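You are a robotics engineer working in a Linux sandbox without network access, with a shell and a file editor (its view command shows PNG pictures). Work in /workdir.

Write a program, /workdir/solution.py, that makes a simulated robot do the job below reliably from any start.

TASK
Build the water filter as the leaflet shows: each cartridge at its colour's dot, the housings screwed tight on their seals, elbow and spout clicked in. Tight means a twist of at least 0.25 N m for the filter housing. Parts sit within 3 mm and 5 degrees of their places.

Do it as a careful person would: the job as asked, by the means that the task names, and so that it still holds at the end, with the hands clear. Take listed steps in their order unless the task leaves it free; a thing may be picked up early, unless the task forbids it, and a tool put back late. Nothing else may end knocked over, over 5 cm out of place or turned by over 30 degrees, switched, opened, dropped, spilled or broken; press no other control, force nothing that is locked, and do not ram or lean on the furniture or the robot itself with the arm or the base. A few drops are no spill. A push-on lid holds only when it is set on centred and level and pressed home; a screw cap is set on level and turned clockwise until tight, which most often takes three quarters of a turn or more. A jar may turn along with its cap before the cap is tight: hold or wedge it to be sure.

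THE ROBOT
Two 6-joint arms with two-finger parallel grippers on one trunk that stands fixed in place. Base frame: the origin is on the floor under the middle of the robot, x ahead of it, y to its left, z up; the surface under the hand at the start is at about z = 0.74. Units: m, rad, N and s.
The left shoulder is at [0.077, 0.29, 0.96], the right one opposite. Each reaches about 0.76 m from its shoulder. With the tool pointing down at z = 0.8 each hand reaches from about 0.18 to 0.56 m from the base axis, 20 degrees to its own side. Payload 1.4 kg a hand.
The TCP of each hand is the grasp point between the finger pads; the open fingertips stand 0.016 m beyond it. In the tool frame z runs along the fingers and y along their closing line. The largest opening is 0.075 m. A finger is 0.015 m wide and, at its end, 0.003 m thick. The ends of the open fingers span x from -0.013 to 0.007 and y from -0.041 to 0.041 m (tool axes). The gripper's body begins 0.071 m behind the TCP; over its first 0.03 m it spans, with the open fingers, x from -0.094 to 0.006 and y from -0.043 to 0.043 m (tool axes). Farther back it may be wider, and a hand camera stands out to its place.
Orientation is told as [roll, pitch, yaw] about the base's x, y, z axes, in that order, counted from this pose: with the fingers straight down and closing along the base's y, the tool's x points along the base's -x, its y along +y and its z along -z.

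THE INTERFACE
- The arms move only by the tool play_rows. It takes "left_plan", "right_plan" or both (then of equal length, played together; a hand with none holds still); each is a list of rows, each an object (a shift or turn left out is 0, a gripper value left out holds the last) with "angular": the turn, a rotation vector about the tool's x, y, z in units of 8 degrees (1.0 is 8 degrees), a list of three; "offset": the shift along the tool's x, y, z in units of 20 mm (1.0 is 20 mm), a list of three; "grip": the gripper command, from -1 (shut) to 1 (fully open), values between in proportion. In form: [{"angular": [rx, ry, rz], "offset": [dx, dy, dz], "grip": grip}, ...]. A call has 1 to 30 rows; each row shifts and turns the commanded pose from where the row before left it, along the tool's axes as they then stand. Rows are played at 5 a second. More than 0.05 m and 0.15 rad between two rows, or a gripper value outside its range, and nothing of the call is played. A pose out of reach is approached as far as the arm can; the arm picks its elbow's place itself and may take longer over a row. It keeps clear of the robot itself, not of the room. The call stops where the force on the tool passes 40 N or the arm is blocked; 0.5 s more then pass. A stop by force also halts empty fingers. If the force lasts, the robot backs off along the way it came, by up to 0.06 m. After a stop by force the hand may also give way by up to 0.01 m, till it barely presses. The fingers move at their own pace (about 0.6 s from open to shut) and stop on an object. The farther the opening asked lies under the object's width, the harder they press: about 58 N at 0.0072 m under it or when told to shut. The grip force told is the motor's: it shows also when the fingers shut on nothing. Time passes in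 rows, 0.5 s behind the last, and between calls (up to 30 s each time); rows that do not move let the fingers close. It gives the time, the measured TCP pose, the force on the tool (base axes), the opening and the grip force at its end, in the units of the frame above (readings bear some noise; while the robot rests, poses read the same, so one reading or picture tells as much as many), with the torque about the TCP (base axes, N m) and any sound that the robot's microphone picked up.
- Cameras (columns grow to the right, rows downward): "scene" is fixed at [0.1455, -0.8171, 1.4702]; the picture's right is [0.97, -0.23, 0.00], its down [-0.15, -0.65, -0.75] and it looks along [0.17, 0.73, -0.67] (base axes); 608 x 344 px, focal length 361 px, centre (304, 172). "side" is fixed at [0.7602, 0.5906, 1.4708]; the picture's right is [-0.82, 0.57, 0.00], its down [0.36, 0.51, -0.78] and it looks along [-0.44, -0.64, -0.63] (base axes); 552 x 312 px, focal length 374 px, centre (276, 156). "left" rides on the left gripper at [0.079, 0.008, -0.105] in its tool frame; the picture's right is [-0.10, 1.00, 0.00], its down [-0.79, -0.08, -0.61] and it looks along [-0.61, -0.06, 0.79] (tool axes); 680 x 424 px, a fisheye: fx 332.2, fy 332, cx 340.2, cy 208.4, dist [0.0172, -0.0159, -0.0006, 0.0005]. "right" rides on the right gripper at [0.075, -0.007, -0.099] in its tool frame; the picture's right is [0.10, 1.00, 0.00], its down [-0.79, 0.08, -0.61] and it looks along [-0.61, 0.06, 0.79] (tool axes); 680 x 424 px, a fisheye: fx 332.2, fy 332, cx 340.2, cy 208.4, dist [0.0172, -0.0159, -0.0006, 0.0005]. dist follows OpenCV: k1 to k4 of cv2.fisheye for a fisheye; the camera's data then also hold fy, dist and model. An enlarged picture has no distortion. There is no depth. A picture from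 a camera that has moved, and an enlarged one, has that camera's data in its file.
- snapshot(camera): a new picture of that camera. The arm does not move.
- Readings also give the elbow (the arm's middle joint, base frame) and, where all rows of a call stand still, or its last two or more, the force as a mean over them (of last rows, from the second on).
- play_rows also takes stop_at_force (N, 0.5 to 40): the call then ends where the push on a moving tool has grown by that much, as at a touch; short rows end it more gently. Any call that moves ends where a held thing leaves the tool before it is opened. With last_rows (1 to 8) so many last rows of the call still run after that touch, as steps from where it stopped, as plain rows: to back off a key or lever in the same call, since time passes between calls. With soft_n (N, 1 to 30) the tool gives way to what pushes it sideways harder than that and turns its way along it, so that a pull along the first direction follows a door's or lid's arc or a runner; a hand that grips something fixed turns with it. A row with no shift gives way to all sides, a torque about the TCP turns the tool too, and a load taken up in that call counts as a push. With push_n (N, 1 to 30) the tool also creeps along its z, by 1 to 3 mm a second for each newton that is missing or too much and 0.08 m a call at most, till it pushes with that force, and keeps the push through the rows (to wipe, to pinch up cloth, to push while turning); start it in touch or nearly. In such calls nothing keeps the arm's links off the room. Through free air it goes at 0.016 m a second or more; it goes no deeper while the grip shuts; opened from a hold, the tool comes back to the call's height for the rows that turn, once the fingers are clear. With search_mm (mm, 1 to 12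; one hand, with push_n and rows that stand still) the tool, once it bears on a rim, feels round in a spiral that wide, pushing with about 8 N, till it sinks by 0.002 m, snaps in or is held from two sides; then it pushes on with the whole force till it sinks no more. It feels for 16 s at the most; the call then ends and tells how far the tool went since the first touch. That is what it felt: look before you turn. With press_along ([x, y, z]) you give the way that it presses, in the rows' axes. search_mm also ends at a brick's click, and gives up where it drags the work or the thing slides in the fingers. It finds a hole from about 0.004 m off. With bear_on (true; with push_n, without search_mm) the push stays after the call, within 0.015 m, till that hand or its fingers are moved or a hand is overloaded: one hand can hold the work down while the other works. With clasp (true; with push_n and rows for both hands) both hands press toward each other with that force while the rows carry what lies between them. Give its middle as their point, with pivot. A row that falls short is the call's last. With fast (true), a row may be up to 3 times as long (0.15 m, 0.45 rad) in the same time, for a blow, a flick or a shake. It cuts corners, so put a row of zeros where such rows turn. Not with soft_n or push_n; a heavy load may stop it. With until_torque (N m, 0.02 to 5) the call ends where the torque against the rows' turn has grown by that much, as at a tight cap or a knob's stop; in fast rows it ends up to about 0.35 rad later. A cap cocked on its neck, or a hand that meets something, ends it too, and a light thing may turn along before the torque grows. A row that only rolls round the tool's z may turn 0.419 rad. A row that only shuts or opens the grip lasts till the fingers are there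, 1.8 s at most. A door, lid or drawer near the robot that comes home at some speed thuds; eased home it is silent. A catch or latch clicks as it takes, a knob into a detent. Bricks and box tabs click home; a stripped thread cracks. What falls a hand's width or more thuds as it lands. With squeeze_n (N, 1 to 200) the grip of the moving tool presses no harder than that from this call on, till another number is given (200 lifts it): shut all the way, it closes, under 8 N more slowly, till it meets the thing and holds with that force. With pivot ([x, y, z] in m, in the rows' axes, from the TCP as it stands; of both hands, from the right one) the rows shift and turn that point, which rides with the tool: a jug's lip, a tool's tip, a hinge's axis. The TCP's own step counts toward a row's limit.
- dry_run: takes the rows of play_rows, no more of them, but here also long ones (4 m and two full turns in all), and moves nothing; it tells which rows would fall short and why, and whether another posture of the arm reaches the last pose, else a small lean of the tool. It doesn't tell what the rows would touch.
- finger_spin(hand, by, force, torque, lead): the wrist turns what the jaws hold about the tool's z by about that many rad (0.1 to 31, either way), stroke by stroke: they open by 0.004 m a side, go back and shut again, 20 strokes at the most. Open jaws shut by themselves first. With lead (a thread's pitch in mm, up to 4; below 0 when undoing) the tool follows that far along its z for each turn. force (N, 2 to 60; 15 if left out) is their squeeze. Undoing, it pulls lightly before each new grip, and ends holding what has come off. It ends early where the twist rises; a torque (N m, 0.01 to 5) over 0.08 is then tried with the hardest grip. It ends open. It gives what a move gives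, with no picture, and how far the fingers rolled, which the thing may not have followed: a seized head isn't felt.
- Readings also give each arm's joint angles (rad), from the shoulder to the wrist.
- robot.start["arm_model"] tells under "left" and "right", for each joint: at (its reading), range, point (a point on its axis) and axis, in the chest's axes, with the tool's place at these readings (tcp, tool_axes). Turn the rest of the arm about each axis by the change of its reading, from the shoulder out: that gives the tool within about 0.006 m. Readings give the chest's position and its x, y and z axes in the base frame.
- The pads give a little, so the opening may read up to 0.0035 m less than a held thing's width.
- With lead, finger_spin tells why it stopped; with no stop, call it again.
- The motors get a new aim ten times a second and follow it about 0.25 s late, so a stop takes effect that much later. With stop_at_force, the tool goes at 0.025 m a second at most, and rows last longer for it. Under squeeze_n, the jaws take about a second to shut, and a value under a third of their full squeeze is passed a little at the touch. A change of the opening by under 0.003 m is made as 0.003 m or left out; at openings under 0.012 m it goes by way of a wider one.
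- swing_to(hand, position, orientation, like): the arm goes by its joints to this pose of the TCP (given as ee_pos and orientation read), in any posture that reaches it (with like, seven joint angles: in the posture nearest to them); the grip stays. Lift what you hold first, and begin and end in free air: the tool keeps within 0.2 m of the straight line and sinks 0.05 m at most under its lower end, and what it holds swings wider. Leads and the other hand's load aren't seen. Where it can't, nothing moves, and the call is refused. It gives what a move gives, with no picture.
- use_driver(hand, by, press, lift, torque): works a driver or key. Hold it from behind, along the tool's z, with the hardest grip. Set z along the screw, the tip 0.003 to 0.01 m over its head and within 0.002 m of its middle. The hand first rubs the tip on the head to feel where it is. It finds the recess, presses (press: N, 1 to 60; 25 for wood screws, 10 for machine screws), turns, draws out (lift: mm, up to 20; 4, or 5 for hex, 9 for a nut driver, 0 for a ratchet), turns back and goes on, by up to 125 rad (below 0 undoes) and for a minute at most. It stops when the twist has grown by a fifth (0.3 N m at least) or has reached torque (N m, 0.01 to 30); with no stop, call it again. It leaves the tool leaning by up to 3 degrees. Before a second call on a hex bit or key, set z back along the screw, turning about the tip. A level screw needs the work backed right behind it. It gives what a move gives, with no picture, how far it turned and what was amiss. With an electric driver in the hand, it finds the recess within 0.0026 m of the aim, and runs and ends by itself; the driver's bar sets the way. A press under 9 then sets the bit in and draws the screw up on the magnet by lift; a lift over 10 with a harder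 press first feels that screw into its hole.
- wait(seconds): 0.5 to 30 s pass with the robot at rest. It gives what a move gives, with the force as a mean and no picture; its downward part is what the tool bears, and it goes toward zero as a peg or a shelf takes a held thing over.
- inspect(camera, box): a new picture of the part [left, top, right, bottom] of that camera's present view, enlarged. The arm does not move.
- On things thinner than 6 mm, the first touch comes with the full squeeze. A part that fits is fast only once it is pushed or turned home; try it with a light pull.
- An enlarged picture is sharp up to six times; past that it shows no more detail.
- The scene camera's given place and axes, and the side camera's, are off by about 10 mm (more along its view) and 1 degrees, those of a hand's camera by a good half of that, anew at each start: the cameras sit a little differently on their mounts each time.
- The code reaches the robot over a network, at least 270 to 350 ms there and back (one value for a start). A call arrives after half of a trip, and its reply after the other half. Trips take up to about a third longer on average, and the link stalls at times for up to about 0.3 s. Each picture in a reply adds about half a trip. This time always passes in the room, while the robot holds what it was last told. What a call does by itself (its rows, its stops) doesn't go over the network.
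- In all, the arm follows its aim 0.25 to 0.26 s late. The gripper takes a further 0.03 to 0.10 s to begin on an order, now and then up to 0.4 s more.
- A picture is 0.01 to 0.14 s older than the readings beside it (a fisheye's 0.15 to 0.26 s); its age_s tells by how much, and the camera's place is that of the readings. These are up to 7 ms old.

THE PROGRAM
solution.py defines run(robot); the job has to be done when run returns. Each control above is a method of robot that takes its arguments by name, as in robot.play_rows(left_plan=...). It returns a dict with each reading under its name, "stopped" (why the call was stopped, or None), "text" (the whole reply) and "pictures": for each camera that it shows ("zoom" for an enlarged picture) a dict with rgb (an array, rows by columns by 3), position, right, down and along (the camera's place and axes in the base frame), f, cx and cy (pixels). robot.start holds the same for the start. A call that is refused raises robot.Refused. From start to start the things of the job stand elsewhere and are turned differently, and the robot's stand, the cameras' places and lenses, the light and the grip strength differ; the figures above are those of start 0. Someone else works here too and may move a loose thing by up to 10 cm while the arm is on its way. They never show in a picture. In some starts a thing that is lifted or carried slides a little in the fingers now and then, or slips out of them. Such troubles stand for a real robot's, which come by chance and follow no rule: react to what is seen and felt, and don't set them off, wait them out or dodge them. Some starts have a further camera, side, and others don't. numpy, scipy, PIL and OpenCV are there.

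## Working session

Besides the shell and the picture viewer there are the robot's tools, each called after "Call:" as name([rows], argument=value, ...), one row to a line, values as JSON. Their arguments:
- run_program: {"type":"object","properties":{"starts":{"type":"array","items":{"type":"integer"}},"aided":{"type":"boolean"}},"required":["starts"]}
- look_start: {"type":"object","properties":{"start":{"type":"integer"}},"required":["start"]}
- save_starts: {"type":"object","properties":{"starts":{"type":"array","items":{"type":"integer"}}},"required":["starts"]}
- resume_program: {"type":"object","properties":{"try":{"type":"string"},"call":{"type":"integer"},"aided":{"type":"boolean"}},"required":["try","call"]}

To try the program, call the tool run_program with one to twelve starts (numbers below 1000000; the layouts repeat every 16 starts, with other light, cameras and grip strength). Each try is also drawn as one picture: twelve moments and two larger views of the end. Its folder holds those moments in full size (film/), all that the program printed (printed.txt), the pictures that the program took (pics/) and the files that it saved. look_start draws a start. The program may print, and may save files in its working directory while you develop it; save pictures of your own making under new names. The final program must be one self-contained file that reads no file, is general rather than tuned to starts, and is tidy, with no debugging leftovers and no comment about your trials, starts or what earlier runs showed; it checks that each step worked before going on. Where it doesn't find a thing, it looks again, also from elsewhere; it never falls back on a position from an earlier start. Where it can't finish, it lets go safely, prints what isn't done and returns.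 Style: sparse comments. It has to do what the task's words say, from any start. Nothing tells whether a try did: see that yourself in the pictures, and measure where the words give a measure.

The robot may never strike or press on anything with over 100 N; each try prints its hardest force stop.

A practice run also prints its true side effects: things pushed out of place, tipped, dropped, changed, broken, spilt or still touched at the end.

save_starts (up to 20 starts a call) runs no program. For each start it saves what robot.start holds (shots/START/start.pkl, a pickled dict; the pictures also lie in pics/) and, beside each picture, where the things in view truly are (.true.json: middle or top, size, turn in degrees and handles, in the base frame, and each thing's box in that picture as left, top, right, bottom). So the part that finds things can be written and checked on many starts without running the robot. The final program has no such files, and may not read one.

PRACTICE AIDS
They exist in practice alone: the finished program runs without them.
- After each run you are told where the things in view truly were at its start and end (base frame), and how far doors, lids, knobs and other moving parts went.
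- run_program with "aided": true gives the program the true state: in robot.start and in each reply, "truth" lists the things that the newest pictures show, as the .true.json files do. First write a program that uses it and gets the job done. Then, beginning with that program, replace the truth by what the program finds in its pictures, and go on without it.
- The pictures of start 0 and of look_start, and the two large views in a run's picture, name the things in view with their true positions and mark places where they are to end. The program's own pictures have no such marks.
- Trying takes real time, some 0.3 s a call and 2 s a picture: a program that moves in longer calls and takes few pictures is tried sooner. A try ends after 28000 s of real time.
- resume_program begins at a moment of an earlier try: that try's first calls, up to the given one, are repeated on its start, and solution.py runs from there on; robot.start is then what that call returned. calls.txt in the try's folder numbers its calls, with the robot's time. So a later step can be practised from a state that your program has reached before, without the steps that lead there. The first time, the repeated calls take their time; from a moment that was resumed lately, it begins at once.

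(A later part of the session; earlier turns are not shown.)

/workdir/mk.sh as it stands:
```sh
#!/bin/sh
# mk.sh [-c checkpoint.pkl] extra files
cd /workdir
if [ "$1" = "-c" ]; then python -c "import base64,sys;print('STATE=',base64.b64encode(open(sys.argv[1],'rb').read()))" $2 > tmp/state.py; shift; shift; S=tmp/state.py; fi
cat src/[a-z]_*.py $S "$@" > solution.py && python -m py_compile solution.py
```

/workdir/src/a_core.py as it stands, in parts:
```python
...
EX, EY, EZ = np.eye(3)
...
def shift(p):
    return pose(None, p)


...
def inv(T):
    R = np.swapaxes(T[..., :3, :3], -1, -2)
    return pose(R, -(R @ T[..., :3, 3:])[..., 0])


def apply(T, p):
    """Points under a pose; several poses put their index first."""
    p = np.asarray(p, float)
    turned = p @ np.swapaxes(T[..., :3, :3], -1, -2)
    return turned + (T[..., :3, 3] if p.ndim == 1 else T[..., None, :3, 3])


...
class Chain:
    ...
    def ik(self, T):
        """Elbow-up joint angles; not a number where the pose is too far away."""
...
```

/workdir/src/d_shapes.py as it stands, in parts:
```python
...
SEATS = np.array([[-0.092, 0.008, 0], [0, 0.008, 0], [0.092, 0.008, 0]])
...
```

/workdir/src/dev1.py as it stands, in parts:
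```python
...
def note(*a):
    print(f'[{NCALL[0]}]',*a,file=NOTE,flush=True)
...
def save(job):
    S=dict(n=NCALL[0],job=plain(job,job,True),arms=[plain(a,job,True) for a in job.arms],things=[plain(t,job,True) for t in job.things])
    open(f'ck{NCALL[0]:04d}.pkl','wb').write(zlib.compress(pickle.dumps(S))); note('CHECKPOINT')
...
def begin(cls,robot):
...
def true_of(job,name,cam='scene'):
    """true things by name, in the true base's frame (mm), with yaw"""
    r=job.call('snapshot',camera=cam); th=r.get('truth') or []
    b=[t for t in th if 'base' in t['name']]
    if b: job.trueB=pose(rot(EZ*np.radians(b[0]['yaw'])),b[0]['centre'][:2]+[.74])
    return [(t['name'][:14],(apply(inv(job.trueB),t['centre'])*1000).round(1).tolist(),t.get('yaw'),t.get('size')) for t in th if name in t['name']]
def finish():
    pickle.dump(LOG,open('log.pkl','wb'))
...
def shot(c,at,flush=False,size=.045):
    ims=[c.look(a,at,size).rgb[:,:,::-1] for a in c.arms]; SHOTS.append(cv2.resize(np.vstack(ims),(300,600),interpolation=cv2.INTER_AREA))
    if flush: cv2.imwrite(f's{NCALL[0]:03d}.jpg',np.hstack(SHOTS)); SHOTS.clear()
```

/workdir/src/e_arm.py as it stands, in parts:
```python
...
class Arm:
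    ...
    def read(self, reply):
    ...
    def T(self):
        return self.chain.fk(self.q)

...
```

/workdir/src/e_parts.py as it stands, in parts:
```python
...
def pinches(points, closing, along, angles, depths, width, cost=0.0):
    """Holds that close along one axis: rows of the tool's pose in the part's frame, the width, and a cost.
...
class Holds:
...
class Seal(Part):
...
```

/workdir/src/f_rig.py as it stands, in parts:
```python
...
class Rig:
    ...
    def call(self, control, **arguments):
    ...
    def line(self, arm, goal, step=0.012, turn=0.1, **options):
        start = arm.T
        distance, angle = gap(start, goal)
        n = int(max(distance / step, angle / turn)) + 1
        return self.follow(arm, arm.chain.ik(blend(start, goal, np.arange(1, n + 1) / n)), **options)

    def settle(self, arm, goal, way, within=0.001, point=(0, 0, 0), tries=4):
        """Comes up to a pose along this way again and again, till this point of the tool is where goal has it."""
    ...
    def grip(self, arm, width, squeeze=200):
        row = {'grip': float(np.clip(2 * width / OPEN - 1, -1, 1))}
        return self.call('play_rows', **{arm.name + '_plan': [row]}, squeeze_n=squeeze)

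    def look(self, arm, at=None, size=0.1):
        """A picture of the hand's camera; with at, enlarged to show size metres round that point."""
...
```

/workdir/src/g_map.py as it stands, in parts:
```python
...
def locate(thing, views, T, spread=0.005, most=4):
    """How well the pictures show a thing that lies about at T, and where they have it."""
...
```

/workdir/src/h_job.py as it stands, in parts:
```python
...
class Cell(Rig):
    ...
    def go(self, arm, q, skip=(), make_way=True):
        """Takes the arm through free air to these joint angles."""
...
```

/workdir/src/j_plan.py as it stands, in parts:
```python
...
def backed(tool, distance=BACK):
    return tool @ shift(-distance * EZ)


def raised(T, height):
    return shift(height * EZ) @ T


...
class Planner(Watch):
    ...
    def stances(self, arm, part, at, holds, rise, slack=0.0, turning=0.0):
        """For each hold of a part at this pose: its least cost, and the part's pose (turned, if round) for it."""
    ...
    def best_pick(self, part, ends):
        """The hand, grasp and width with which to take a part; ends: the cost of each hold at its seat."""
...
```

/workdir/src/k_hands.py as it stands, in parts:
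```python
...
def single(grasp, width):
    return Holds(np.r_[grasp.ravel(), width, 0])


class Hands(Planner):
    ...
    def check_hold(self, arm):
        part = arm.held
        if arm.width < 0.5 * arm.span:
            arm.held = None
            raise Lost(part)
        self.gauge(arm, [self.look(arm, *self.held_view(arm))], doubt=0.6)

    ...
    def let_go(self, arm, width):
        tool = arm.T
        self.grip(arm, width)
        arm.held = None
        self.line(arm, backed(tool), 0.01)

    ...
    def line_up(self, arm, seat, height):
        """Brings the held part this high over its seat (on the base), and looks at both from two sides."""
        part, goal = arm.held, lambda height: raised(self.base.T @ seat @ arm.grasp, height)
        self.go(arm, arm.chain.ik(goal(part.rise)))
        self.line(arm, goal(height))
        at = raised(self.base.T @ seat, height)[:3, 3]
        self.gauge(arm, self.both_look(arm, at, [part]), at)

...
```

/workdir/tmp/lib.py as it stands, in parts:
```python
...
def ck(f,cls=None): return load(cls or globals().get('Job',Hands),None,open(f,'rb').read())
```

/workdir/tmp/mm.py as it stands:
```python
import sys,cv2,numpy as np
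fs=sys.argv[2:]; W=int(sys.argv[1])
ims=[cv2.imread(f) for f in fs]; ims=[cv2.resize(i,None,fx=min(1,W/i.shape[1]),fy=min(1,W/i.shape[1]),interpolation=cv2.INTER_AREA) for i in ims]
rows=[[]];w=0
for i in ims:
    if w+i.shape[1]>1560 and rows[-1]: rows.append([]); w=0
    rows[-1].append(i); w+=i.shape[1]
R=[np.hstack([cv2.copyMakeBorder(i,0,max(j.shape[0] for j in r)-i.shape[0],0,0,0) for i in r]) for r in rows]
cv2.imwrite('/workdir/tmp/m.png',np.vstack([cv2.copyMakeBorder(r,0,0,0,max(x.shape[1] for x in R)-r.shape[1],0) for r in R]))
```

```bash
cd /workdir && cat src/b_cam.py src/c_edge.py
```

```text
# ---------------------------------------------------------------- pictures

class View:
    """A picture with its lens; T is the camera's pose as read."""

    def __init__(self, pic):
        self.rgb = np.asarray(pic['rgb'])
        self.h, self.w = self.rgb.shape[:2]
        self.f = np.array([pic['f'], pic.get('fy', pic['f'])], float)
        self.c = np.array([pic['cx'], pic['cy']], float) - 0.5
        self.k = np.array(pic['dist'], float) if pic.get('model') == 'fisheye' else None
        R = np.array([pic['right'], pic['down'], pic['along']], float).T
        self.T = pose(Rotation.from_matrix(R).as_matrix(), pic['position'])
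        self.zoom = max(1.0, self.f[0] / 332) if self.k is None else 1.0
        self.soft = cv2.GaussianBlur(self.rgb.astype(np.float32), (0, 0), 0.7)
        self.blocked = np.full((self.h, self.w), 9.0, np.float32)
        self.cache = {}

    def slopes(self, blur):
        if blur not in self.cache:
            img = cv2.GaussianBlur(self.soft, (0, 0), blur)
            gx, gy = (cv2.Sobel(img, cv2.CV_32F, a, 1 - a, scale=blur / 4) for a in (1, 0))
            self.cache[blur] = gx, gy, img.mean(2)
        return self.cache[blur]

    def edges(self):
        """The strength of sharp edges round each pixel, as a tensor of their directions."""
        if 'edges' not in self.cache:
            gx, gy = (cv2.Sobel(self.soft, cv2.CV_32F, a, 1 - a, scale=0.25) for a in (1, 0))
            tensor = np.dstack([(gx * gx).mean(2), (gx * gy).mean(2), (gy * gy).mean(2)])
            size = tensor[..., 0] + tensor[..., 2] + 1e-6
            sharp = np.sqrt(size) - cv2.erode(np.sqrt(size), np.ones((5, 5), np.uint8))
            worth = ramp(sharp / (0.7 + self.grain() + 0.01 * self.soft.mean(2)), 0.6, 2.5)
            self.cache['edges'] = cv2.GaussianBlur(tensor * (worth / size)[..., None], (0, 0), 1.5)
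        return self.cache['edges']

    def grain(self):
        if 'grain' not in self.cache:
            step = self.soft[::5, 2:] - self.soft[::5, :-2]
            self.cache['grain'] = float(np.sqrt(np.median((step * step).mean(-1))))
        return self.cache['grain']

    def clear(self, uv, depth):
        """Whether points lie in the picture and nothing known stands before them."""
        u, v = np.round(uv[..., 0]).astype(int), np.round(uv[..., 1]).astype(int)
        ok = (u > 2) & (v > 2) & (u < self.w - 3) & (v < self.h - 3)
        if self.k is not None:
            ok &= np.linalg.norm(uv - self.c, axis=-1) < 1.06 * self.f[0]
        return ok & (depth < self.blocked[np.clip(v, 0, self.h - 1), np.clip(u, 0, self.w - 1)])

    def bend(self, th):
        t = th * th
        return th * (1 + t * (self.k[0] + t * (self.k[1] + t * (self.k[2] + t * self.k[3]))))

    def pixel(self, p):
        """Pixels of points in the camera's frame."""
        if self.k is None:
            return self.c + self.f * p[..., :2] / np.maximum(p[..., 2:], 1e-4)
        r = np.hypot(p[..., 0], p[..., 1]) + 1e-12
        th = np.arctan2(r, p[..., 2])
        d = np.where(th < 1.4, self.bend(np.minimum(th, 1.4)), 3.0)
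        return self.c + self.f * p[..., :2] * (d / r)[..., None]

    def ray(self, uv):
        m = (np.asarray(uv, float) - self.c) / self.f
        if self.k is None:
            return unit(np.concatenate([m, np.ones_like(m[..., :1])], -1))
        d = np.linalg.norm(m, axis=-1, keepdims=True) + 1e-12
        th = d.copy()
        for _ in range(6):
            th = th + (d - self.bend(th))
        return np.concatenate([m / d * np.sin(th), np.cos(th)], -1)

    def project(self, p):
        return self.pixel(apply(inv(self.T), p))

    def on_plane(self, uv, z):
        d = self.ray(uv) @ self.T[:3, :3].T
        return self.T[:3, 3] + d * (z - self.T[2, 3]) / np.minimum(d[..., 2:], -1e-3)


# ---------------------------------------------------------------- outlines

ANY = np.zeros(3)
LIGHT = np.ones(3) / 3
DARK = -LIGHT
RED = np.array([0.8, -1.3, 0.5])
GREEN = np.array([-0.6, 1.0, -0.4])
BLUE = np.array([-0.7, -0.3, 1.0])
WOOD = np.array([-0.4, 1.4, -1.0])


class Outline:
    """Edge points of a shape: place, tangent, outward way, and the tint of the inner side.

    Faint edges (of chrome or clear plastic) are known by being the outermost sharp ones.
    """

    def __init__(self, eye):
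        self.eye, self.parts, self.solids, self.faint = np.asarray(eye, float), [], [], False

    def add(self, p, tangent, out, tint, keep=True):
        p = np.atleast_2d(p)
        cols = [np.broadcast_to(a, p.shape) for a in (p, tangent, out, tint)]
        keep = np.broadcast_to(keep, len(p))[:, None]
        self.parts.append(np.hstack(cols + [keep, np.full((len(p), 1), self.faint)]))

    def circle(self, c, r, tint, n=24, axis=EZ, side=None, hole=False):
        """side: 'near' or 'far' keeps the half that does or doesn't face the eye."""
        u = unit(np.cross(axis, EY if abs(axis[1]) < 0.9 else EX))
        a = (np.arange(n)[:, None] + 0.5) * 2 * np.pi / n
        out = np.cos(a) * u + np.sin(a) * np.cross(axis, u)
        p = np.asarray(c) + r * out
        facing = np.sum(unit(self.eye - p) * out, 1)
        keep = {None: True, 'near': facing > 0, 'far': facing <= 0}[side]
        tangent = np.cross(axis, out)
        self.add(p, tangent, -out if hole else out, tint, keep)
        return p, out, facing

    def flanks(self, a, b, r, tint, n=6):
        a, b = np.asarray(a, float), np.asarray(b, float)
        axis = unit(b - a)
        e = self.eye - a
        e = e - axis * (axis @ e)
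        c = min(r / (norm(e) + 1e-9), 1.0)
        t = (np.arange(n)[:, None] + 0.5) / n
        for s in (1, -1):
            out = c * unit(e) + s * np.sqrt(1 - c * c) * np.cross(axis, unit(e))
            self.add(a + t * (b - a) + r * out, axis, out, tint, c < 1)

    def rim(self, c, r, axis, tint, n=24, inner=None):
        """The end of a cylinder, axis outward: its outline, and with inner the edge before its face."""
        axis = np.asarray(axis, float)
        seen = (self.eye - c) @ axis > 0
        p, out, facing = self.circle(c, r, tint, n, axis, 'far' if seen else 'near')
        if not seen:
            self.parts[-1][:, 6:9] = unit(out + axis)
        if inner is not None:
            self.add(p, np.cross(axis, out), out, inner, seen & (facing > 0))

    def lathe(self, foot, profile, tint, n, creases=()):
        """A convex upright body from its rings (radius, height), upward; creases: rings that show before its faces."""
        rings = np.vstack([profile, [0, profile[-1][1]]])
        faces = np.vstack([[0, -1], np.diff(rings, axis=0)[:, ::-1] * [1, -1]])
        for k, (r, z) in enumerate(profile):
            p, out, _ = self.circle(foot + EZ * z, r, tint, n)
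            below, above = (unit(a * out + b * EZ) for a, b in faces[k:k + 2])
            sees_below, sees_above = dot(below, self.eye - p) > 0, dot(above, self.eye - p) > 0
            self.parts[-1][:, 6:9], self.parts[-1][:, 12] = unit(below + above), sees_below != sees_above
            if k in creases:
                self.add(p, np.cross(EZ, out), out, ANY, sees_below & sees_above)

    def solid(self, a, b, r):
        self.solids.append((np.asarray(a, float), np.asarray(b, float), r))

    def table(self):
        rows = np.vstack(self.parts)
        for a, b, r in self.solids:
            rows[hidden(rows[:, :3], self.eye, a, b, r), 12] = 0
        return rows


def hidden(p, eye, a, b, r):
    """Whether the cylinder from a to b lies between the points and the eye."""
    length = norm(b - a)
    axis = (b - a) / length
    o, d = p - a, eye - p
    oz, dz = o @ axis, d @ axis
    o, d = o - oz[:, None] * axis, d - dz[:, None] * axis
    A, B, C = (d * d).sum(1) + 1e-12, (o * d).sum(1), (o * o).sum(1) - r * r
    root = np.sqrt(np.maximum(B * B - A * C, 0))
    dz = np.where(abs(dz) < 1e-9, 1e-9, dz)
    z0, z1 = -oz / dz, (length - oz) / dz
    lo = np.maximum(np.maximum((-B - root) / A, np.minimum(z0, z1)), 0)
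    hi = np.minimum(np.minimum((-B + root) / A, np.maximum(z0, z1)), 1)
    return hi - lo > 0.004


def sample(img, uv):
    uv = np.asarray(uv, np.float32)
    flat = uv.reshape(-1, 2)
    pad = -len(flat) % 1024
    grid = np.vstack([flat, np.zeros((pad, 2), np.float32)]).reshape(-1, 1024, 2)
    got = cv2.remap(img, grid[..., 0], grid[..., 1], cv2.INTER_LINEAR, borderMode=cv2.BORDER_REPLICATE)
    return got.reshape(-1, *img.shape[2:])[:len(flat)].reshape(uv.shape[:-1] + img.shape[2:])


def place_outline(view, X, rows):
    """Pixels and outward normals of an outline whose shape stands at X in the camera's frame."""
    p = apply(X, rows[:, :3])
    uv = view.pixel(p)
    t = unit(view.pixel(p + 1e-4 * rows[:, 3:6] @ X[:3, :3].T) - uv)
    n = np.stack([t[:, 1], -t[:, 0]], 1)
    out = view.pixel(p + 1e-4 * rows[:, 6:9] @ X[:3, :3].T) - uv
    n *= np.where((n * out).sum(1) < 0, -1, 1)[:, None]
    ok = (rows[:, 12] > 0) & (p[:, 2] > 0.02) & view.clear(uv, np.linalg.norm(p, axis=1))
    return uv, n, ok


def contrast(step, level, tint):
    """Strength of a colour step (inner minus outer), in the sense that the tint asks for."""
    plain = np.abs(tint).sum(-1) == 0
    return np.where(plain, np.sqrt((step * step).mean(-1)), (step * tint).sum(-1)) / (level + 25)


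def edge_peaks(view, uv, n, rows, reach):
    """Edges along each point's normal, in half pixels: their exact shifts, and their worth from 0 to 1."""
    half = int(2 * reach) + 15
    s = np.arange(-half, half + 1) / 2
    t = np.stack([-n[:, 1], n[:, 0]], 1)
    line = uv[:, None] + s[None, :, None] * n[:, None]
    along = (-1.5, 0, 1.5) if view.zoom < 2 else (-3, -1.5, 0, 1.5, 3)
    prof = sum(sample(view.soft, line + k * t[:, None]) for k in along) / len(along)
    step, s = prof[:, :-4] - prof[:, 4:], s[2:-2]
    level = (prof[:, :-4] + prof[:, 4:]).mean(-1) / 2
    g = contrast(step, level, rows[:, None, 9:12])
    raw, worth = g * (level + 25), 0.8 * ramp(g, 0.015, 0.07) + 0.2 * ramp(g, 0.07, 0.25)
    faint = rows[:, 13] > 0
    if faint.any():
        sharp = raw[faint] - minimum_filter1d(raw[faint], 15, axis=1)
        beyond = np.roll(maximum_filter1d(sharp, 9, axis=1), -9, axis=1)
        noise = 0.5 + 0.6 * view.grain()
        worth[faint] = ramp(sharp / noise, 0.8, 2.5) * (1 - 0.7 * ramp(beyond / (noise + 0.15 * sharp), 1, 2))
    a, b, c = raw[:, 11:-13], raw[:, 12:-12], raw[:, 13:-11]
    fine = np.clip(0.5 * (a - c) / np.minimum(a - 2 * b + c, -1e-6), -0.5, 0.5)
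    return s[12:-12] + 0.5 * fine, worth[:, 12:-12] * (b >= a) * (b >= c)


def best_edges(shifts, worth, expected, reach):
    i = (worth * np.exp(-0.7 * ((shifts - expected) / reach) ** 2)).argmax(1)
    return shifts[np.arange(len(i)), i], worth[np.arange(len(i)), i]


def best_motion(worth, J, reach, rng):
    """The parameter step, in prior deviations, under which most points come to lie on edges."""
    _, size, ways = np.linalg.svd(J / np.sqrt(len(J)), full_matrices=False)
    ways, size = ways[size > 0.15], size[size > 0.15]
    moves, index = (2 * J @ ways.T).astype(np.float32), np.arange(len(J))
    width = worth.shape[1]
    mean, root = np.zeros(len(ways)), np.diag(np.minimum(1, 0.5 * reach / size))
    for blur in np.geomspace(max(reach / 6, 1), 0.7, 6):
        near = np.exp(-0.5 * (np.arange(-int(5 * blur), int(5 * blur) + 1) / (2 * blur)) ** 2)
        padded = np.pad(worth, ((0, 0), (len(near) // 2,) * 2)).astype(np.float32)
        table = np.max([padded[:, k:k + width] * w for k, w in enumerate(near)], 0)
        table[:, [0, -1]] = 0
        u = mean + rng.normal(size=(700, len(ways))) @ root.T
        at = np.clip(u.astype(np.float32) @ moves.T + width / 2, 0, width - 1).astype(int)
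        best = u[np.argsort(0.004 * dot(u, u) - table[index, at].mean(1))[:25]]
        mean = best[:12].mean(0)
        root = np.linalg.cholesky(np.atleast_2d(np.cov(best.T)) + np.diag(np.minimum(0.4 * blur / size, 0.3) ** 2))
    return best[:3].mean(0) @ ways


def edge_scores(view, uv, n, tint, blur):
    """How well each outline point lies on an edge, from 0 to 1."""
    gx, gy, level = view.slopes(blur)
    step = -(sample(gx, uv) * n[..., :1] + sample(gy, uv) * n[..., 1:])
    return np.clip(contrast(step, sample(level, uv), tint), -0.05, 0.15) / 0.15


class Fit:
    """Parameters x that lay outlines on pictures.

    terms: (view, outline for an eye, the shape's pose in the camera's frame for x);
    spread: the prior deviation of each parameter from zero.
    """

    def __init__(self, terms, spread, x=None):
        self.terms, self.spread = terms, np.asarray(spread, float)
        self.x = np.zeros(len(self.spread)) if x is None else np.array(x, float)
        self.info = np.zeros((len(self.x),) * 2)
        self.share, self.count = 0.0, 0

    def outlines(self):
        for view, shape, place in self.terms:
            X = place(self.x)
            rows = shape(inv(X)[:3, 3])
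            uv, n, ok = place_outline(view, X, rows)
            yield view, place, rows[ok], uv[ok], n[ok]

    def misses(self, view, place, p, uv, n):
        """How far points lie beyond their marks, and how that changes with the parameters."""
        h = np.minimum(self.spread, 0.01) * 0.01
        X = np.array([place(self.x + d) for d in np.vstack([0 * h, np.diag(h)])])
        r = dot(view.pixel(apply(X, p)) - uv, n)
        return r[0], (r[1:] - r[0]).T / h

    def solve(self, marks, scale):
        r, J = (np.concatenate(each) for each in zip(*(self.misses(*mark[:-1]) for mark in marks)))
        weight = np.concatenate([mark[-1] for mark in marks])
        dx = np.zeros_like(self.x)
        for s in scale * np.array([2.0, 1.5, 1.0, 1.0, 1.0, 1.0]):
            w = weight / (1 + ((r + J @ dx) / s) ** 2) ** 2 / 1.5 ** 2
            self.info = J.T @ (J * w[:, None])
            dx = -np.linalg.solve(self.info + np.diag(self.spread ** -2), J.T @ (w * r) + self.x / self.spread ** 2)
        self.x = self.x + dx
        return r + J @ dx, weight

    def coarse(self, reach, blur=2.0, together=False):
        """Shifts the outline over each picture to where it lies on the most edges."""
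        s = np.arange(-reach, reach + 1e-6, blur)
        shifts = np.stack(grid(s, s), 1)
        seen = [item for item in self.outlines() if len(item[2]) >= 8]
        scores = [edge_scores(view, uv + view.zoom * shifts[:, None], n, rows[:, 9:12], blur * view.zoom).mean(1)
                  * (1 - 0.2 * dot(shifts, shifts) / reach ** 2) for view, _, rows, uv, n in seen]
        if together:
            scores = [np.mean(scores, 0)] * len(seen)
        if seen:
            self.solve([(view, place, rows[:, :3], uv + view.zoom * shifts[score.argmax()], n, np.ones(len(rows)))
                        for (view, place, rows, uv, n), score in zip(seen, scores)], 3.0)
        return self

    def search(self, reach):
        """Tries many poses in each picture, up to about this many pixels off."""
        marks, rng = [], np.random.default_rng(0)
        for view, place, rows, uv, n in self.outlines():
            if len(rows) >= 8:
                shifts, worth = edge_peaks(view, uv, n, rows, reach * view.zoom)
                J = self.misses(view, place, rows[:, :3], uv, n)[1] * self.spread
                expected = J @ best_motion(worth, J, reach * view.zoom, rng)
                d, weight = best_edges(shifts, worth, expected[:, None], 1.5)
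                marks.append((view, place, rows[:, :3], uv + d[:, None] * n, n, weight * (np.abs(d - expected) < 3)))
        if marks:
            self.solve(marks, 0.5 * reach)
            self.solve(marks, 2.0)
        return self

    def refine(self, reaches=(6, 4, 3, 2, 2)):
        for reach in reaches:
            marks = []
            for view, place, rows, uv, n in self.outlines():
                if len(rows) < 4:
                    continue
                far = reach * view.zoom ** 0.5
                d, weight = best_edges(*edge_peaks(view, uv, n, rows, far), 0, far)
                marks.append((view, place, rows[:, :3], uv + d[:, None] * n, n, weight))
            if not marks:
                self.share, self.count = 0.0, 0
                return self
            r, weight = self.solve(marks, max(0.3 * reach, 0.7))
        self.count = len(r)
        self.share = float(np.mean(np.minimum(2 * weight, 1) * (np.abs(r) < 1.2)))
        return self
```

```bash
cd /workdir && cat exp3.py exp4.py exp6.py | cut -c1-200; ls runs; python tmp/mm.py 780 runs/030_start20/f068_onbase.jpg runs/030_start20/f155_onbase.jpg runs/030_start20/f056_gauge.jpg runs/030_start20/f107_onbase.jpg
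```

```text
def run(robot):
    c=begin(Hands,robot); arm=c.left
    try:
        c.grip(arm,.004); at=apply(c.base.T,SEATS[1]+EZ*.04)
        for yaw,pitch,p in ((-.5,0,at+[-0.01,.02,.04]),(-.3,.6,at+[0.02,0,.05])):
            T=tool_down(p,yaw,pitch); q=arm.chain.ik(T); c.go(arm,q); E=[];S=[]
            for k in range(14):
                s=c.rng.choice([-1,1],6) if k%2==0 else -s
                c.follow(arm,q-s*BAND*np.array([[2],[2],[1],[0],[0]])+0*q)
                v=c.look(arm,at,.09); X=inv(v.T)@c.base.T
                f=Fit([(v,base_outline,lambda x:nudge(x)@X)],[.003]*3+[.01]*3).search(6).search(3).refine((3,2,2))
                Tt=c.base.T@inv(nudge(f.x)@X)@inv(arm.mount)
                E.append(arm.chain.ik(Tt)-arm.q); S.append(s); note(s,(E[-1]*1e3).round(1),((Tt-arm.T)[:3,3]*1e3).round(1),round(f.share,2))
            A=np.c_[np.ones(14),S]; co=np.linalg.lstsq(A,np.array(E),rcond=None)[0]; note('\n',(co*1e3).round(1),'\nres',((A@co-E).std(0)*1e3).round(1),arm.weight_torque(q))
    except Exception: note(traceback.format_exc()); print('EXC')
    finish()
def run(robot):
    c=begin(Hands,robot)
    try:
        for k,tilt in ((0,0),(1,.1),(2,.17)):
            part=c.seals[k]; seat=c.base.T@shift(SEATS[k]+EZ*.0505)
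            arm,seat=c.bring(part,seat); note(arm.grasp)
            side=unit(arm.grasp[:3,3]*[1,1,0])*.0265
            seat=seat@shift(side)@spin(tilt,np.cross(unit(side),EZ))@shift(-side); note('far z',apply(seat,-side)[2]-seat[2,3])
            c.line_up(arm,seat,[0.016]); c.settle(arm,raised(seat@arm.grasp,.004),-EZ,.0007)
            c.line(arm,raised(seat@arm.grasp,-.002),.003,free=False); note((apply(inv(c.base.T)@arm.T@inv(arm.grasp),EZ*.002)*1e3),true_of(c,'seal')[k:k+1])
            at=seat[:3,3]; ims=[c.look(a,at,.05).rgb[:,:,::-1] for a in c.arms]
            c.let_go(arm,opening(part,arm.span)); part.T=c.base.T@shift(SEATS[k]+EZ*.03); note([x[1] for x in true_of(c,'seal')])
            ims+=[c.look(a,at,.05).rgb[:,:,::-1] for a in c.arms]
            cv2.imwrite(f's{k}.jpg',cv2.resize(np.hstack(ims),None,fx=.55,fy=.55,interpolation=cv2.INTER_AREA))
        save(c)
    except Exception: note(traceback.format_exc()); print('EXC')
    finish()
def run(robot):
    c=begin(Job,robot); L,R=c.left,c.right; rng=np.random.default_rng(0); OUT=[]
    try:
        for w,T0 in ((.016,tool_down([.38,0.02,1.0],-1.2,1.0)),(.075,tool_down([.36,0.0,.98],-.6,.3))):
            c.park(R); c.grip(L,w); c.grip(R,w); c.go(L,L.chain.ik(T0)); c.go(R,R.chain.ik(tool_down([.36,-.22,1.02],.8,.6)))
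            lb=L.balls(L.q); n=0
            while n<150:
                Rm=Rotation.random(random_state=rng).as_matrix()
                P=pose(Rm,L.T[:3,3]+rng.normal(0,.03,3)-rng.uniform(0,.1)*L.T[:3,2]*(n%2)); d=unit(unit(rng.normal(size=3))*.7+Rm[:,2])
                A=shift(-.12*d)@P; qa,qp=R.chain.ik(A),R.chain.ik(P)
                if min(R.chain.margin(qa),R.chain.margin(qp))<.1 or ball_gaps(*R.balls(qp),*lb)>0.0: continue
                sp=c.space(R)
                if sp.clearance(qa)[0]<.04 or not sp.passable(R.q,qa,(.04,.04,.04)): continue
                way=np.vstack([np.linspace(R.q,qa,7)[1:],R.chain.ik(blend(A,P,np.arange(1,25)/24))])
                aims=way-R.error(way,0*R.sense)
                r=c.call('dry_run',right_plan=c.rows(R,aims)); n+=1
                OUT.append(dict(w=w,left=L.reading.copy(),leftaim=L.aim.copy(),aims=aims,text=r['text']))
                if n<3: note(r['text'][:600])
        save(c)
    except Exception: note(traceback.format_exc()); print('EXC'); save(c)
    pickle.dump(OUT,open('probe.pkl','wb'))
    finish()
002_start1
003_start1
004_start1
004_start13
004_start2
004_start7
005_start7
006_start4
007_start1
007_start4
008_start7
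009_start16
009_start17
009_start18
009_start19
009_start20
009_start21
009_start22
009_start23
010_start24
010_start25
010_start26
010_start27
010_start28
010_start29
010_start30
010_start31
011_start16
011_start20
012_start20
013_start20
014_start20
015_start20
016_start20
017_start16
017_start20
018_start20
019_start20
020_start20
021_start20
022_start16
022_start20
022_start21
023_start20
024_start20
025_start20
026_start20
027_start20
028_start20
029_start20
030_start20
```

View /workdir/tmp/m.png

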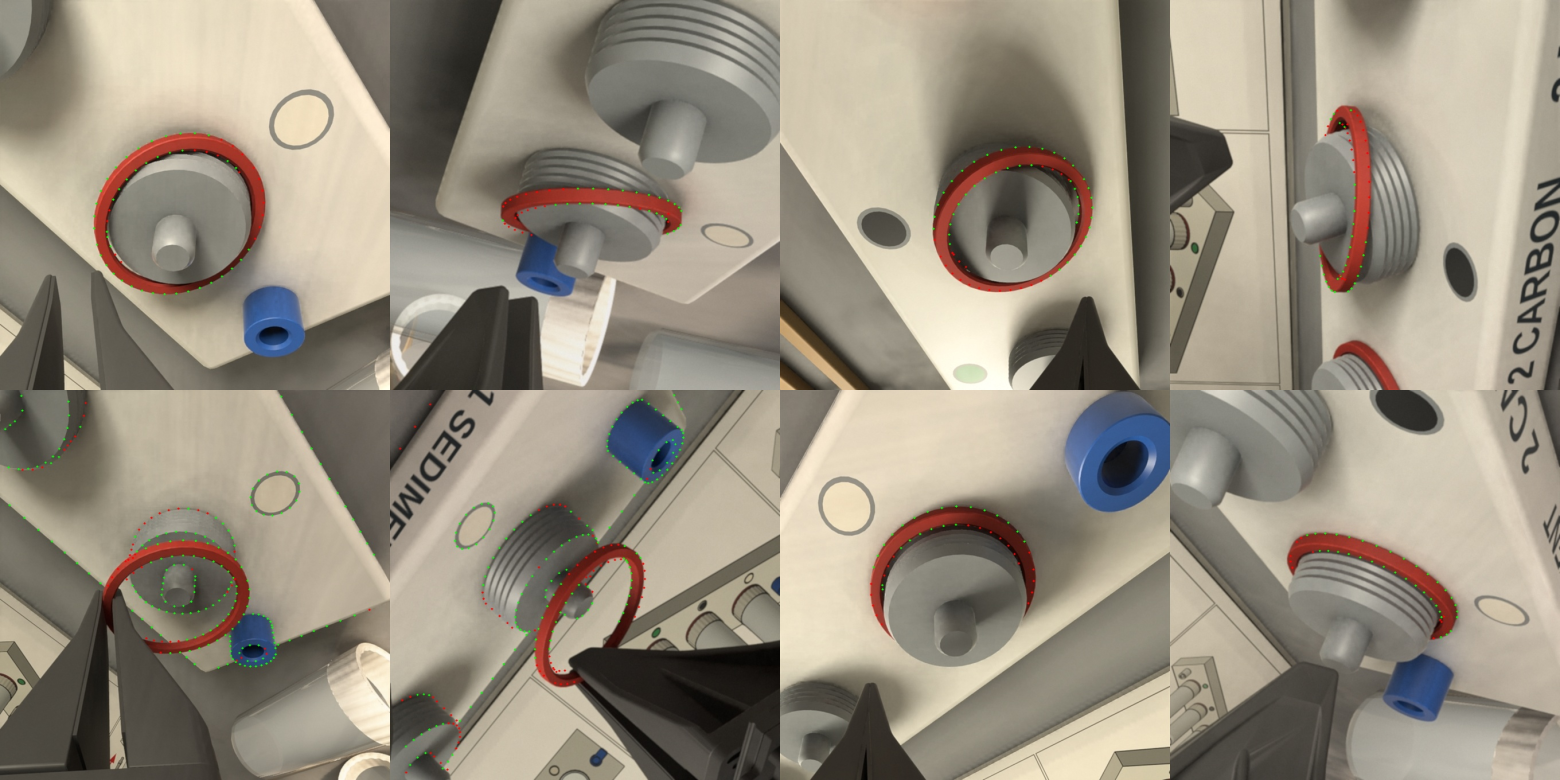

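```bash
cd /workdir && cat > exp7.py <<'E'
def run(robot):
    c=begin(Job,robot)
    try:
        Seal.holds=Holds(pinches([0,0,0.002],EX,EZ,range(-50,25,5),[0.0105,0.012],0.057)); Seal.lean=np.eye(4); Seal.play=.014
        part=c.seals[0]; seat=c.base.T@shift(SEATS[0]+EZ*.03)
        ends={arm:c.stances(arm,part,seat,part.holds,0.05)[0] for arm in c.arms}
        arm,grasp,width=c.best_pick(part,ends); note(arm.name,grasp)
        c.grip(arm,.072); c.go(arm,arm.chain.ik(backed(part.T@grasp)))
        view=c.look(arm,apply(part.T,part.middle),.05); share,part.T=locate(part,[view],part.T,.003)
        tool=part.T@grasp; way=tool[:3,2]
        c.line(arm,backed(tool,.02)); c.settle(arm,backed(tool,.02),way,.001); c.line(arm,tool,.007); c.settle(arm,tool,way,tries=3)
        save(c); ims=[]
        for f in (1,2,4,8,16):
            c.grip(arm,0,f); r=c.call('wait',seconds=1); note(f,arm.width,r[arm.name+'_grasp_force'])
            ims.append(c.look(arm,apply(part.T,part.middle),.045).rgb[:,:,::-1])
        c.grip(arm,.07); ims.append(c.look(arm,apply(part.T,part.middle),.045).rgb[:,:,::-1])
        cv2.imwrite('a.jpg',cv2.resize(np.vstack([np.hstack(ims[:3]),np.hstack(ims[3:])]),None,fx=.7,fy=.7))
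    except Exception: note(traceback.format_exc()); print('EXC')
    finish()
E
sh mk.sh -c runs/022_start20/ck0040.pkl src/dev1.py exp7.py
```

```text
(no output)
```

Call:
resume_program(try="runs/022_start20", call=40, aided=true)

```text
start 20: the program ran to its end; ended at 97 s after 0 calls; force stops 0; side effects: none; picture: runs/031_start20/film.png
truly, at the start (base frame, m): water filter base middle [0.491, 0.054, 0.77], turned -89.0 degrees; red seal middle [0.36, 0.074, 0.751], turned -90.0 degrees; white filter cartridge middle [0.456, -0.34, 0.789], turned 118.0 degrees; red seal middle [0.36, -0.016, 0.751], turned -90.0 degrees; black filter cartridge middle [0.372, -0.185, 0.789], turned -150.0 degrees; red seal middle [0.36, -0.106, 0.751], turned -90.0 degrees; green filter cartridge middle [0.357, -0.326, 0.789], turned 12.0 degrees; filter housing middle [0.356, 0.335, 0.769], turned 27.0 degrees; filter housing middle [0.505, 0.492, 0.769], turned 94.0 degrees; filter housing middle [0.508, 0.314, 0.769], turned 20.0 degrees; swan-neck spout middle [0.558, -0.195, 0.747], turned -94.0 degrees; blue inlet elbow middle [0.569, -0.308, 0.748], turned -119.0 degrees; wooden rest middle [0.36, -0.016, 0.744], turned -90.0 degrees; leaflet middle [0.718, 0.142, 0.873], turned -91.0 degrees
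truly, at the end (base frame, m): water filter base middle [0.491, 0.054, 0.77], turned -89.0 degrees; red seal middle [0.36, 0.074, 0.751], turned -90.0 degrees; white filter cartridge middle [0.456, -0.34, 0.789], turned 118.0 degrees; red seal middle [0.36, -0.016, 0.751], turned -90.0 degrees; black filter cartridge middle [0.372, -0.185, 0.789], turned -150.0 degrees; red seal middle [0.36, -0.106, 0.751], turned -90.0 degrees; green filter cartridge middle [0.357, -0.326, 0.789], turned 12.0 degrees; filter housing middle [0.356, 0.335, 0.769], turned 27.0 degrees; filter housing middle [0.505, 0.492, 0.769], turned 94.0 degrees; filter housing middle [0.508, 0.314, 0.769], turned 20.0 degrees; swan-neck spout middle [0.558, -0.195, 0.747], turned -94.0 degrees; blue inlet elbow middle [0.569, -0.308, 0.748], turned -119.0 degrees; wooden rest middle [0.36, -0.016, 0.744], turned -90.0 degrees; leaflet middle [0.718, 0.142, 0.873], turned -91.0 degrees
EXC
```

```bash
cd /workdir && cat runs/031_start20/note.txt | tail; cat > tmp/t.py <<'E'
exec(open('tmp/lib.py').read())
c=ck('runs/022_start20/ck0040.pkl')
Seal.holds=Holds(pinches([0,0,0.002],EX,EZ,range(-50,25,5),[0.0105,0.012],0.057)); Seal.lean=np.eye(4); Seal.play=.014
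part=c.seals[0]
for k in range(3):
  seat=c.base.T@shift(SEATS[k]+EZ*.03)
  for arm in c.arms: print(arm.name,c.stances(arm,part,seat,part.holds,0.05)[0].round(1)); print('  ',c.stances(arm,c.seals[k],c.seals[k].T,part.holds,0.03)[0].round(1))
E
python tmp/t.py
```

```text
[40] Traceback (most recent call last):
  File "solution.py", line 2289, in run
    arm,grasp,width=c.best_pick(part,ends); note(arm.name,grasp)
                    ~~~~~~~~~~~^^^^^^^^^^^
  File "solution.py", line 1962, in best_pick
    raise Trouble(f'no way was found to take the {part.name}')
<run_path>.Trouble: no way was found to take the seal

left [inf inf inf inf inf inf inf inf inf inf inf inf inf inf inf inf inf inf inf inf inf inf inf inf inf inf inf inf inf inf]
   [inf inf 0.3 0.3 0.3 0.3 0.3 0.3 0.3 0.3 0.3 0.3 0.3 0.3 0.3 0.3 0.3 0.3 0.3 0.3 0.3 0.3 0.3 0.3 0.3 0.3 0.3 0.3 0.3 0.3]
right [inf inf inf inf inf inf inf inf inf inf inf inf inf inf inf inf inf inf inf inf inf inf inf inf inf inf inf inf inf inf]
   [inf inf 0.3 0.3 0.3 0.3 0.3 0.3 0.3 0.3 0.3 0.3 0.3 0.3 0.3 0.3 0.3 0.3 0.3 0.3 0.3 0.3 0.3 0.4 0.3 0.4 0.3 0.4 0.3 0.4]
left [inf inf inf inf inf inf inf inf inf inf inf inf inf inf inf inf inf inf inf inf inf inf inf inf inf inf inf inf inf inf]
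   [inf inf 0.3 0.3 0.3 0.3 0.3 0.3 0.3 0.3 0.3 0.3 0.3 0.3 0.3 0.3 0.3 0.3 0.3 0.3 0.3 0.3 0.3 0.3 0.3 0.3 0.3 0.3 0.3 0.3]
right [inf inf inf inf inf inf inf inf inf inf inf inf inf inf inf inf inf inf inf inf inf inf inf inf inf inf inf inf inf inf]
   [inf inf 0.4 0.4 0.3 0.3 0.3 0.3 0.3 0.3 0.3 0.3 0.3 0.3 0.3 0.3 0.3 0.3 0.3 0.3 0.3 0.3 0.3 0.3 0.3 0.3 0.3 0.3 0.3 0.3]
left [inf inf inf inf inf inf inf inf inf inf inf inf inf inf inf inf inf inf inf inf inf inf inf inf inf inf inf inf inf inf]
   [inf inf 0.3 0.3 0.3 0.3 0.3 0.3 0.3 0.3 0.3 0.3 0.3 0.3 0.3 0.3 0.4 0.4 0.4 0.4 0.4 0.4 0.3 0.4 0.3 0.4 0.3 0.4 0.4 0.4]
right [inf inf inf inf inf inf inf inf inf inf inf inf inf inf inf inf inf inf inf inf inf inf inf inf inf inf inf inf inf inf]
   [inf inf 0.5 0.5 0.4 0.4 0.4 0.4 0.3 0.4 0.3 0.3 0.3 0.3 0.3 0.3 0.3 0.3 0.3 0.3 0.3 0.3 0.3 0.3 0.3 0.3 0.3 0.3 0.3 0.3]
```

```bash
cd /workdir && sed -i 's/seat=c.base.T@shift(SEATS\[0\]+EZ\*.03)/seat=c.base.T@shift(SEATS[0]+EZ*.038)/' exp7.py && sh mk.sh -c runs/022_start20/ck0040.pkl src/dev1.py exp7.py
```

```text
(no output)
```

Call:
resume_program(try="runs/022_start20", call=40, aided=true)

```text
start 20: the program ran to its end; ended at 132 s after 25 calls; force stops 0; side effects: none; picture: runs/032_start20/film.png
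truly, at the start (base frame, m): water filter base middle [0.491, 0.054, 0.77], turned -89.0 degrees; red seal middle [0.36, 0.074, 0.751], turned -90.0 degrees; white filter cartridge middle [0.456, -0.34, 0.789], turned 118.0 degrees; red seal middle [0.36, -0.016, 0.751], turned -90.0 degrees; black filter cartridge middle [0.372, -0.185, 0.789], turned -150.0 degrees; red seal middle [0.36, -0.106, 0.751], turned -90.0 degrees; green filter cartridge middle [0.357, -0.326, 0.789], turned 12.0 degrees; filter housing middle [0.356, 0.335, 0.769], turned 27.0 degrees; filter housing middle [0.505, 0.492, 0.769], turned 94.0 degrees; filter housing middle [0.508, 0.314, 0.769], turned 20.0 degrees; swan-neck spout middle [0.558, -0.195, 0.747], turned -94.0 degrees; blue inlet elbow middle [0.569, -0.308, 0.748], turned -119.0 degrees; wooden rest middle [0.36, -0.016, 0.744], turned -90.0 degrees; leaflet middle [0.718, 0.142, 0.873], turned -91.0 degrees
truly, at the end (base frame, m): water filter base middle [0.491, 0.054, 0.77], turned -89.0 degrees; red seal middle [0.359, 0.073, 0.751], turned -96.0 degrees; white filter cartridge middle [0.456, -0.34, 0.789], turned 118.0 degrees; red seal middle [0.345, -0.016, 0.751], turned -100.0 degrees; black filter cartridge middle [0.372, -0.185, 0.789], turned -150.0 degrees; red seal middle [0.334, -0.106, 0.751], turned -98.0 degrees; green filter cartridge middle [0.357, -0.326, 0.789], turned 12.0 degrees; filter housing middle [0.356, 0.335, 0.769], turned 27.0 degrees; filter housing middle [0.505, 0.492, 0.769], turned 94.0 degrees; filter housing middle [0.508, 0.314, 0.769], turned 20.0 degrees; swan-neck spout middle [0.558, -0.195, 0.747], turned -94.0 degrees; blue inlet elbow middle [0.569, -0.308, 0.748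], turned -119.0 degrees; wooden rest middle [0.345, -0.017, 0.744], turned -99.0 degrees; leaflet middle [0.718, 0.142, 0.873], turned -91.0 degrees
```

```bash
cd /workdir && cat runs/032_start20/note.txt | tail -20
```

```text
[40] left [[ 0.      1.      0.      0.    ]
 [ 1.      0.      0.      0.001 ]
 [ 0.      0.     -1.      0.0125]
 [ 0.      0.      0.      1.    ]]
[48] CHECKPOINT
[50] 1 0.0417 0.7
[53] 2 0.0381 4.9
[56] 4 0.0381 4.8
[59] 8 0.0381 4.5
[62] 16 0.0375 13.1
```

View /workdir/runs/032_start20/a.jpg

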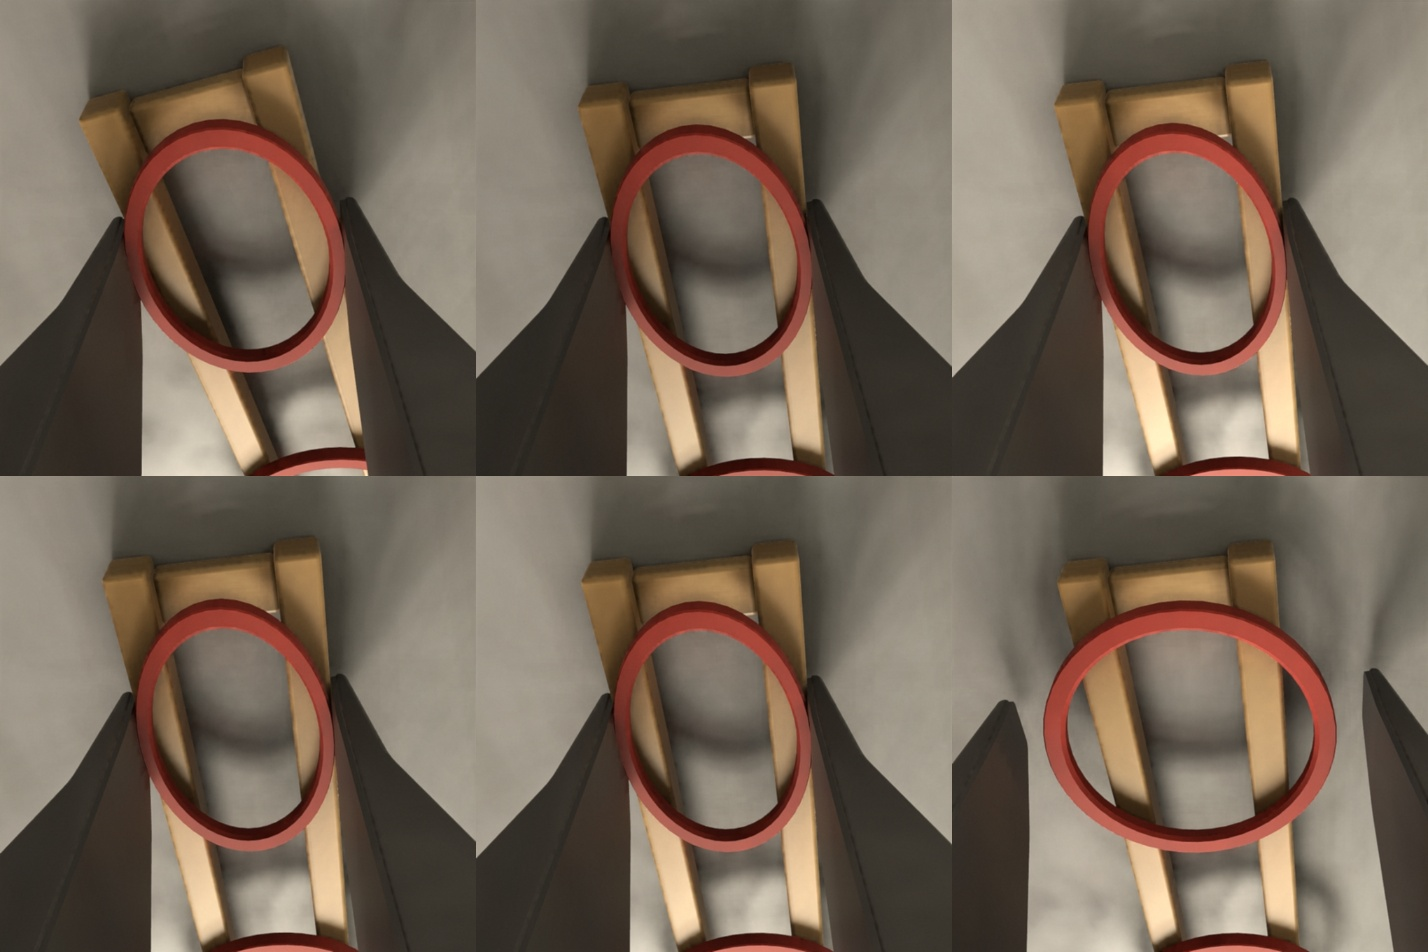

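```bash
cd /workdir && cat > exp7.py <<'E'
def run(robot):
    c=begin(Job,robot)
    try:
        Seal.holds=Holds(pinches([0,0,0.002],EX,EZ,range(-50,25,5),[0.0105,0.012],0.057)); Seal.lean=np.eye(4); Seal.play=.012
        for k,w in enumerate((.056,.055,.0565)):
            part=c.seals[k]; seat=c.base.T@shift(SEATS[k]+EZ*.038)
            ends={arm:c.stances(arm,part,seat,part.holds,0.05)[0] for arm in c.arms}
            arm,grasp,width=c.best_pick(part,ends); note(arm.name,grasp[:3,2])
            c.grip(arm,.069); c.go(arm,arm.chain.ik(backed(part.T@grasp)))
            view=c.look(arm,apply(part.T,part.middle),.05); share,part.T=locate(part,[view],part.T,.003)
            tool=part.T@grasp; way=tool[:3,2]
            c.line(arm,backed(tool,.02)); c.settle(arm,backed(tool,.02),way,.001); c.line(arm,tool,.007); c.settle(arm,tool,way,tries=3)
            c.grip(arm,w); r=c.call('wait',seconds=.5); note(w,arm.width,r[arm.name+'_grasp_force'])
            arm.held,arm.span,arm.grasp=part,width,grasp
            shot(c,apply(part.T,part.middle))
            c.line(arm,raised(arm.T,.03)); c.check_hold(arm)
            cost,ts=c.stances(arm,part,seat,single(arm.grasp,arm.span),0.04,slack=.003); seat=inv(c.base.T)@ts[0]
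            part.rise=.035
            c.line_up(arm,seat,0.018); at=(c.base.T@seat)[:3,3]
            tool=c.base.T@seat@arm.grasp; mid=inv(arm.grasp)[:3,3]
            c.settle(arm,raised(tool,.012),-EZ,.0006,mid); note((apply(arm.T,mid)-at)*1e3); shot(c,at)
            for h in (.006,0,-.004):
                c.line(arm,raised(tool,h),.002,free=False); note((apply(arm.T,mid)-at)*1e3,arm.width,[x[1] for x in true_of(c,'seal')]); shot(c,at)
            c.let_go(arm,.066); part.T=c.base.T@shift(SEATS[k]+EZ*.03); note([x[1] for x in true_of(c,'seal')]); shot(c,at,True)
    except Exception: note(traceback.format_exc()); print('EXC')
    finish()
E
sh mk.sh -c runs/022_start20/ck0040.pkl src/dev1.py exp7.py
```

```text
(no output)
```

Call:
resume_program(try="runs/022_start20", call=40, aided=true)

```text
start 20: the program ran to its end; ended at 275 s after 131 calls; force stops 0; side effects: none; picture: runs/033_start20/film.png
truly, at the start (base frame, m): water filter base middle [0.491, 0.054, 0.77], turned -89.0 degrees; red seal middle [0.36, 0.074, 0.751], turned -90.0 degrees; white filter cartridge middle [0.456, -0.34, 0.789], turned 118.0 degrees; red seal middle [0.36, -0.016, 0.751], turned -90.0 degrees; black filter cartridge middle [0.372, -0.185, 0.789], turned -150.0 degrees; red seal middle [0.36, -0.106, 0.751], turned -90.0 degrees; green filter cartridge middle [0.357, -0.326, 0.789], turned 12.0 degrees; filter housing middle [0.356, 0.335, 0.769], turned 27.0 degrees; filter housing middle [0.505, 0.492, 0.769], turned 94.0 degrees; filter housing middle [0.508, 0.314, 0.769], turned 20.0 degrees; swan-neck spout middle [0.558, -0.195, 0.747], turned -94.0 degrees; blue inlet elbow middle [0.569, -0.308, 0.748], turned -119.0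 degrees; wooden rest middle [0.36, -0.016, 0.744], turned -90.0 degrees; leaflet middle [0.718, 0.142, 0.873], turned -91.0 degrees
truly, at the end (base frame, m): water filter base middle [0.491, 0.054, 0.77], turned -89.0 degrees; red seal middle [0.361, 0.075, 0.751], turned -93.0 degrees; white filter cartridge middle [0.456, -0.34, 0.789], turned 118.0 degrees; red seal middle [0.357, -0.014, 0.751], turned -89.0 degrees; black filter cartridge middle [0.372, -0.185, 0.789], turned -150.0 degrees; red seal middle [0.359, -0.104, 0.751], turned -97.0 degrees; green filter cartridge middle [0.357, -0.326, 0.789], turned 12.0 degrees; filter housing middle [0.356, 0.335, 0.769], turned 27.0 degrees; filter housing middle [0.505, 0.492, 0.769], turned 94.0 degrees; filter housing middle [0.508, 0.314, 0.769], turned 20.0 degrees; swan-neck spout middle [0.558, -0.195, 0.747], turned -94.0 degrees; blue inlet elbow middle [0.569, -0.308, 0.748], turned -119.0 degrees; wooden rest middle [0.361, -0.016, 0.744], turned -90.0 degrees; leaflet middle [0.718, 0.142, 0.873], turned -91.0 degrees
```

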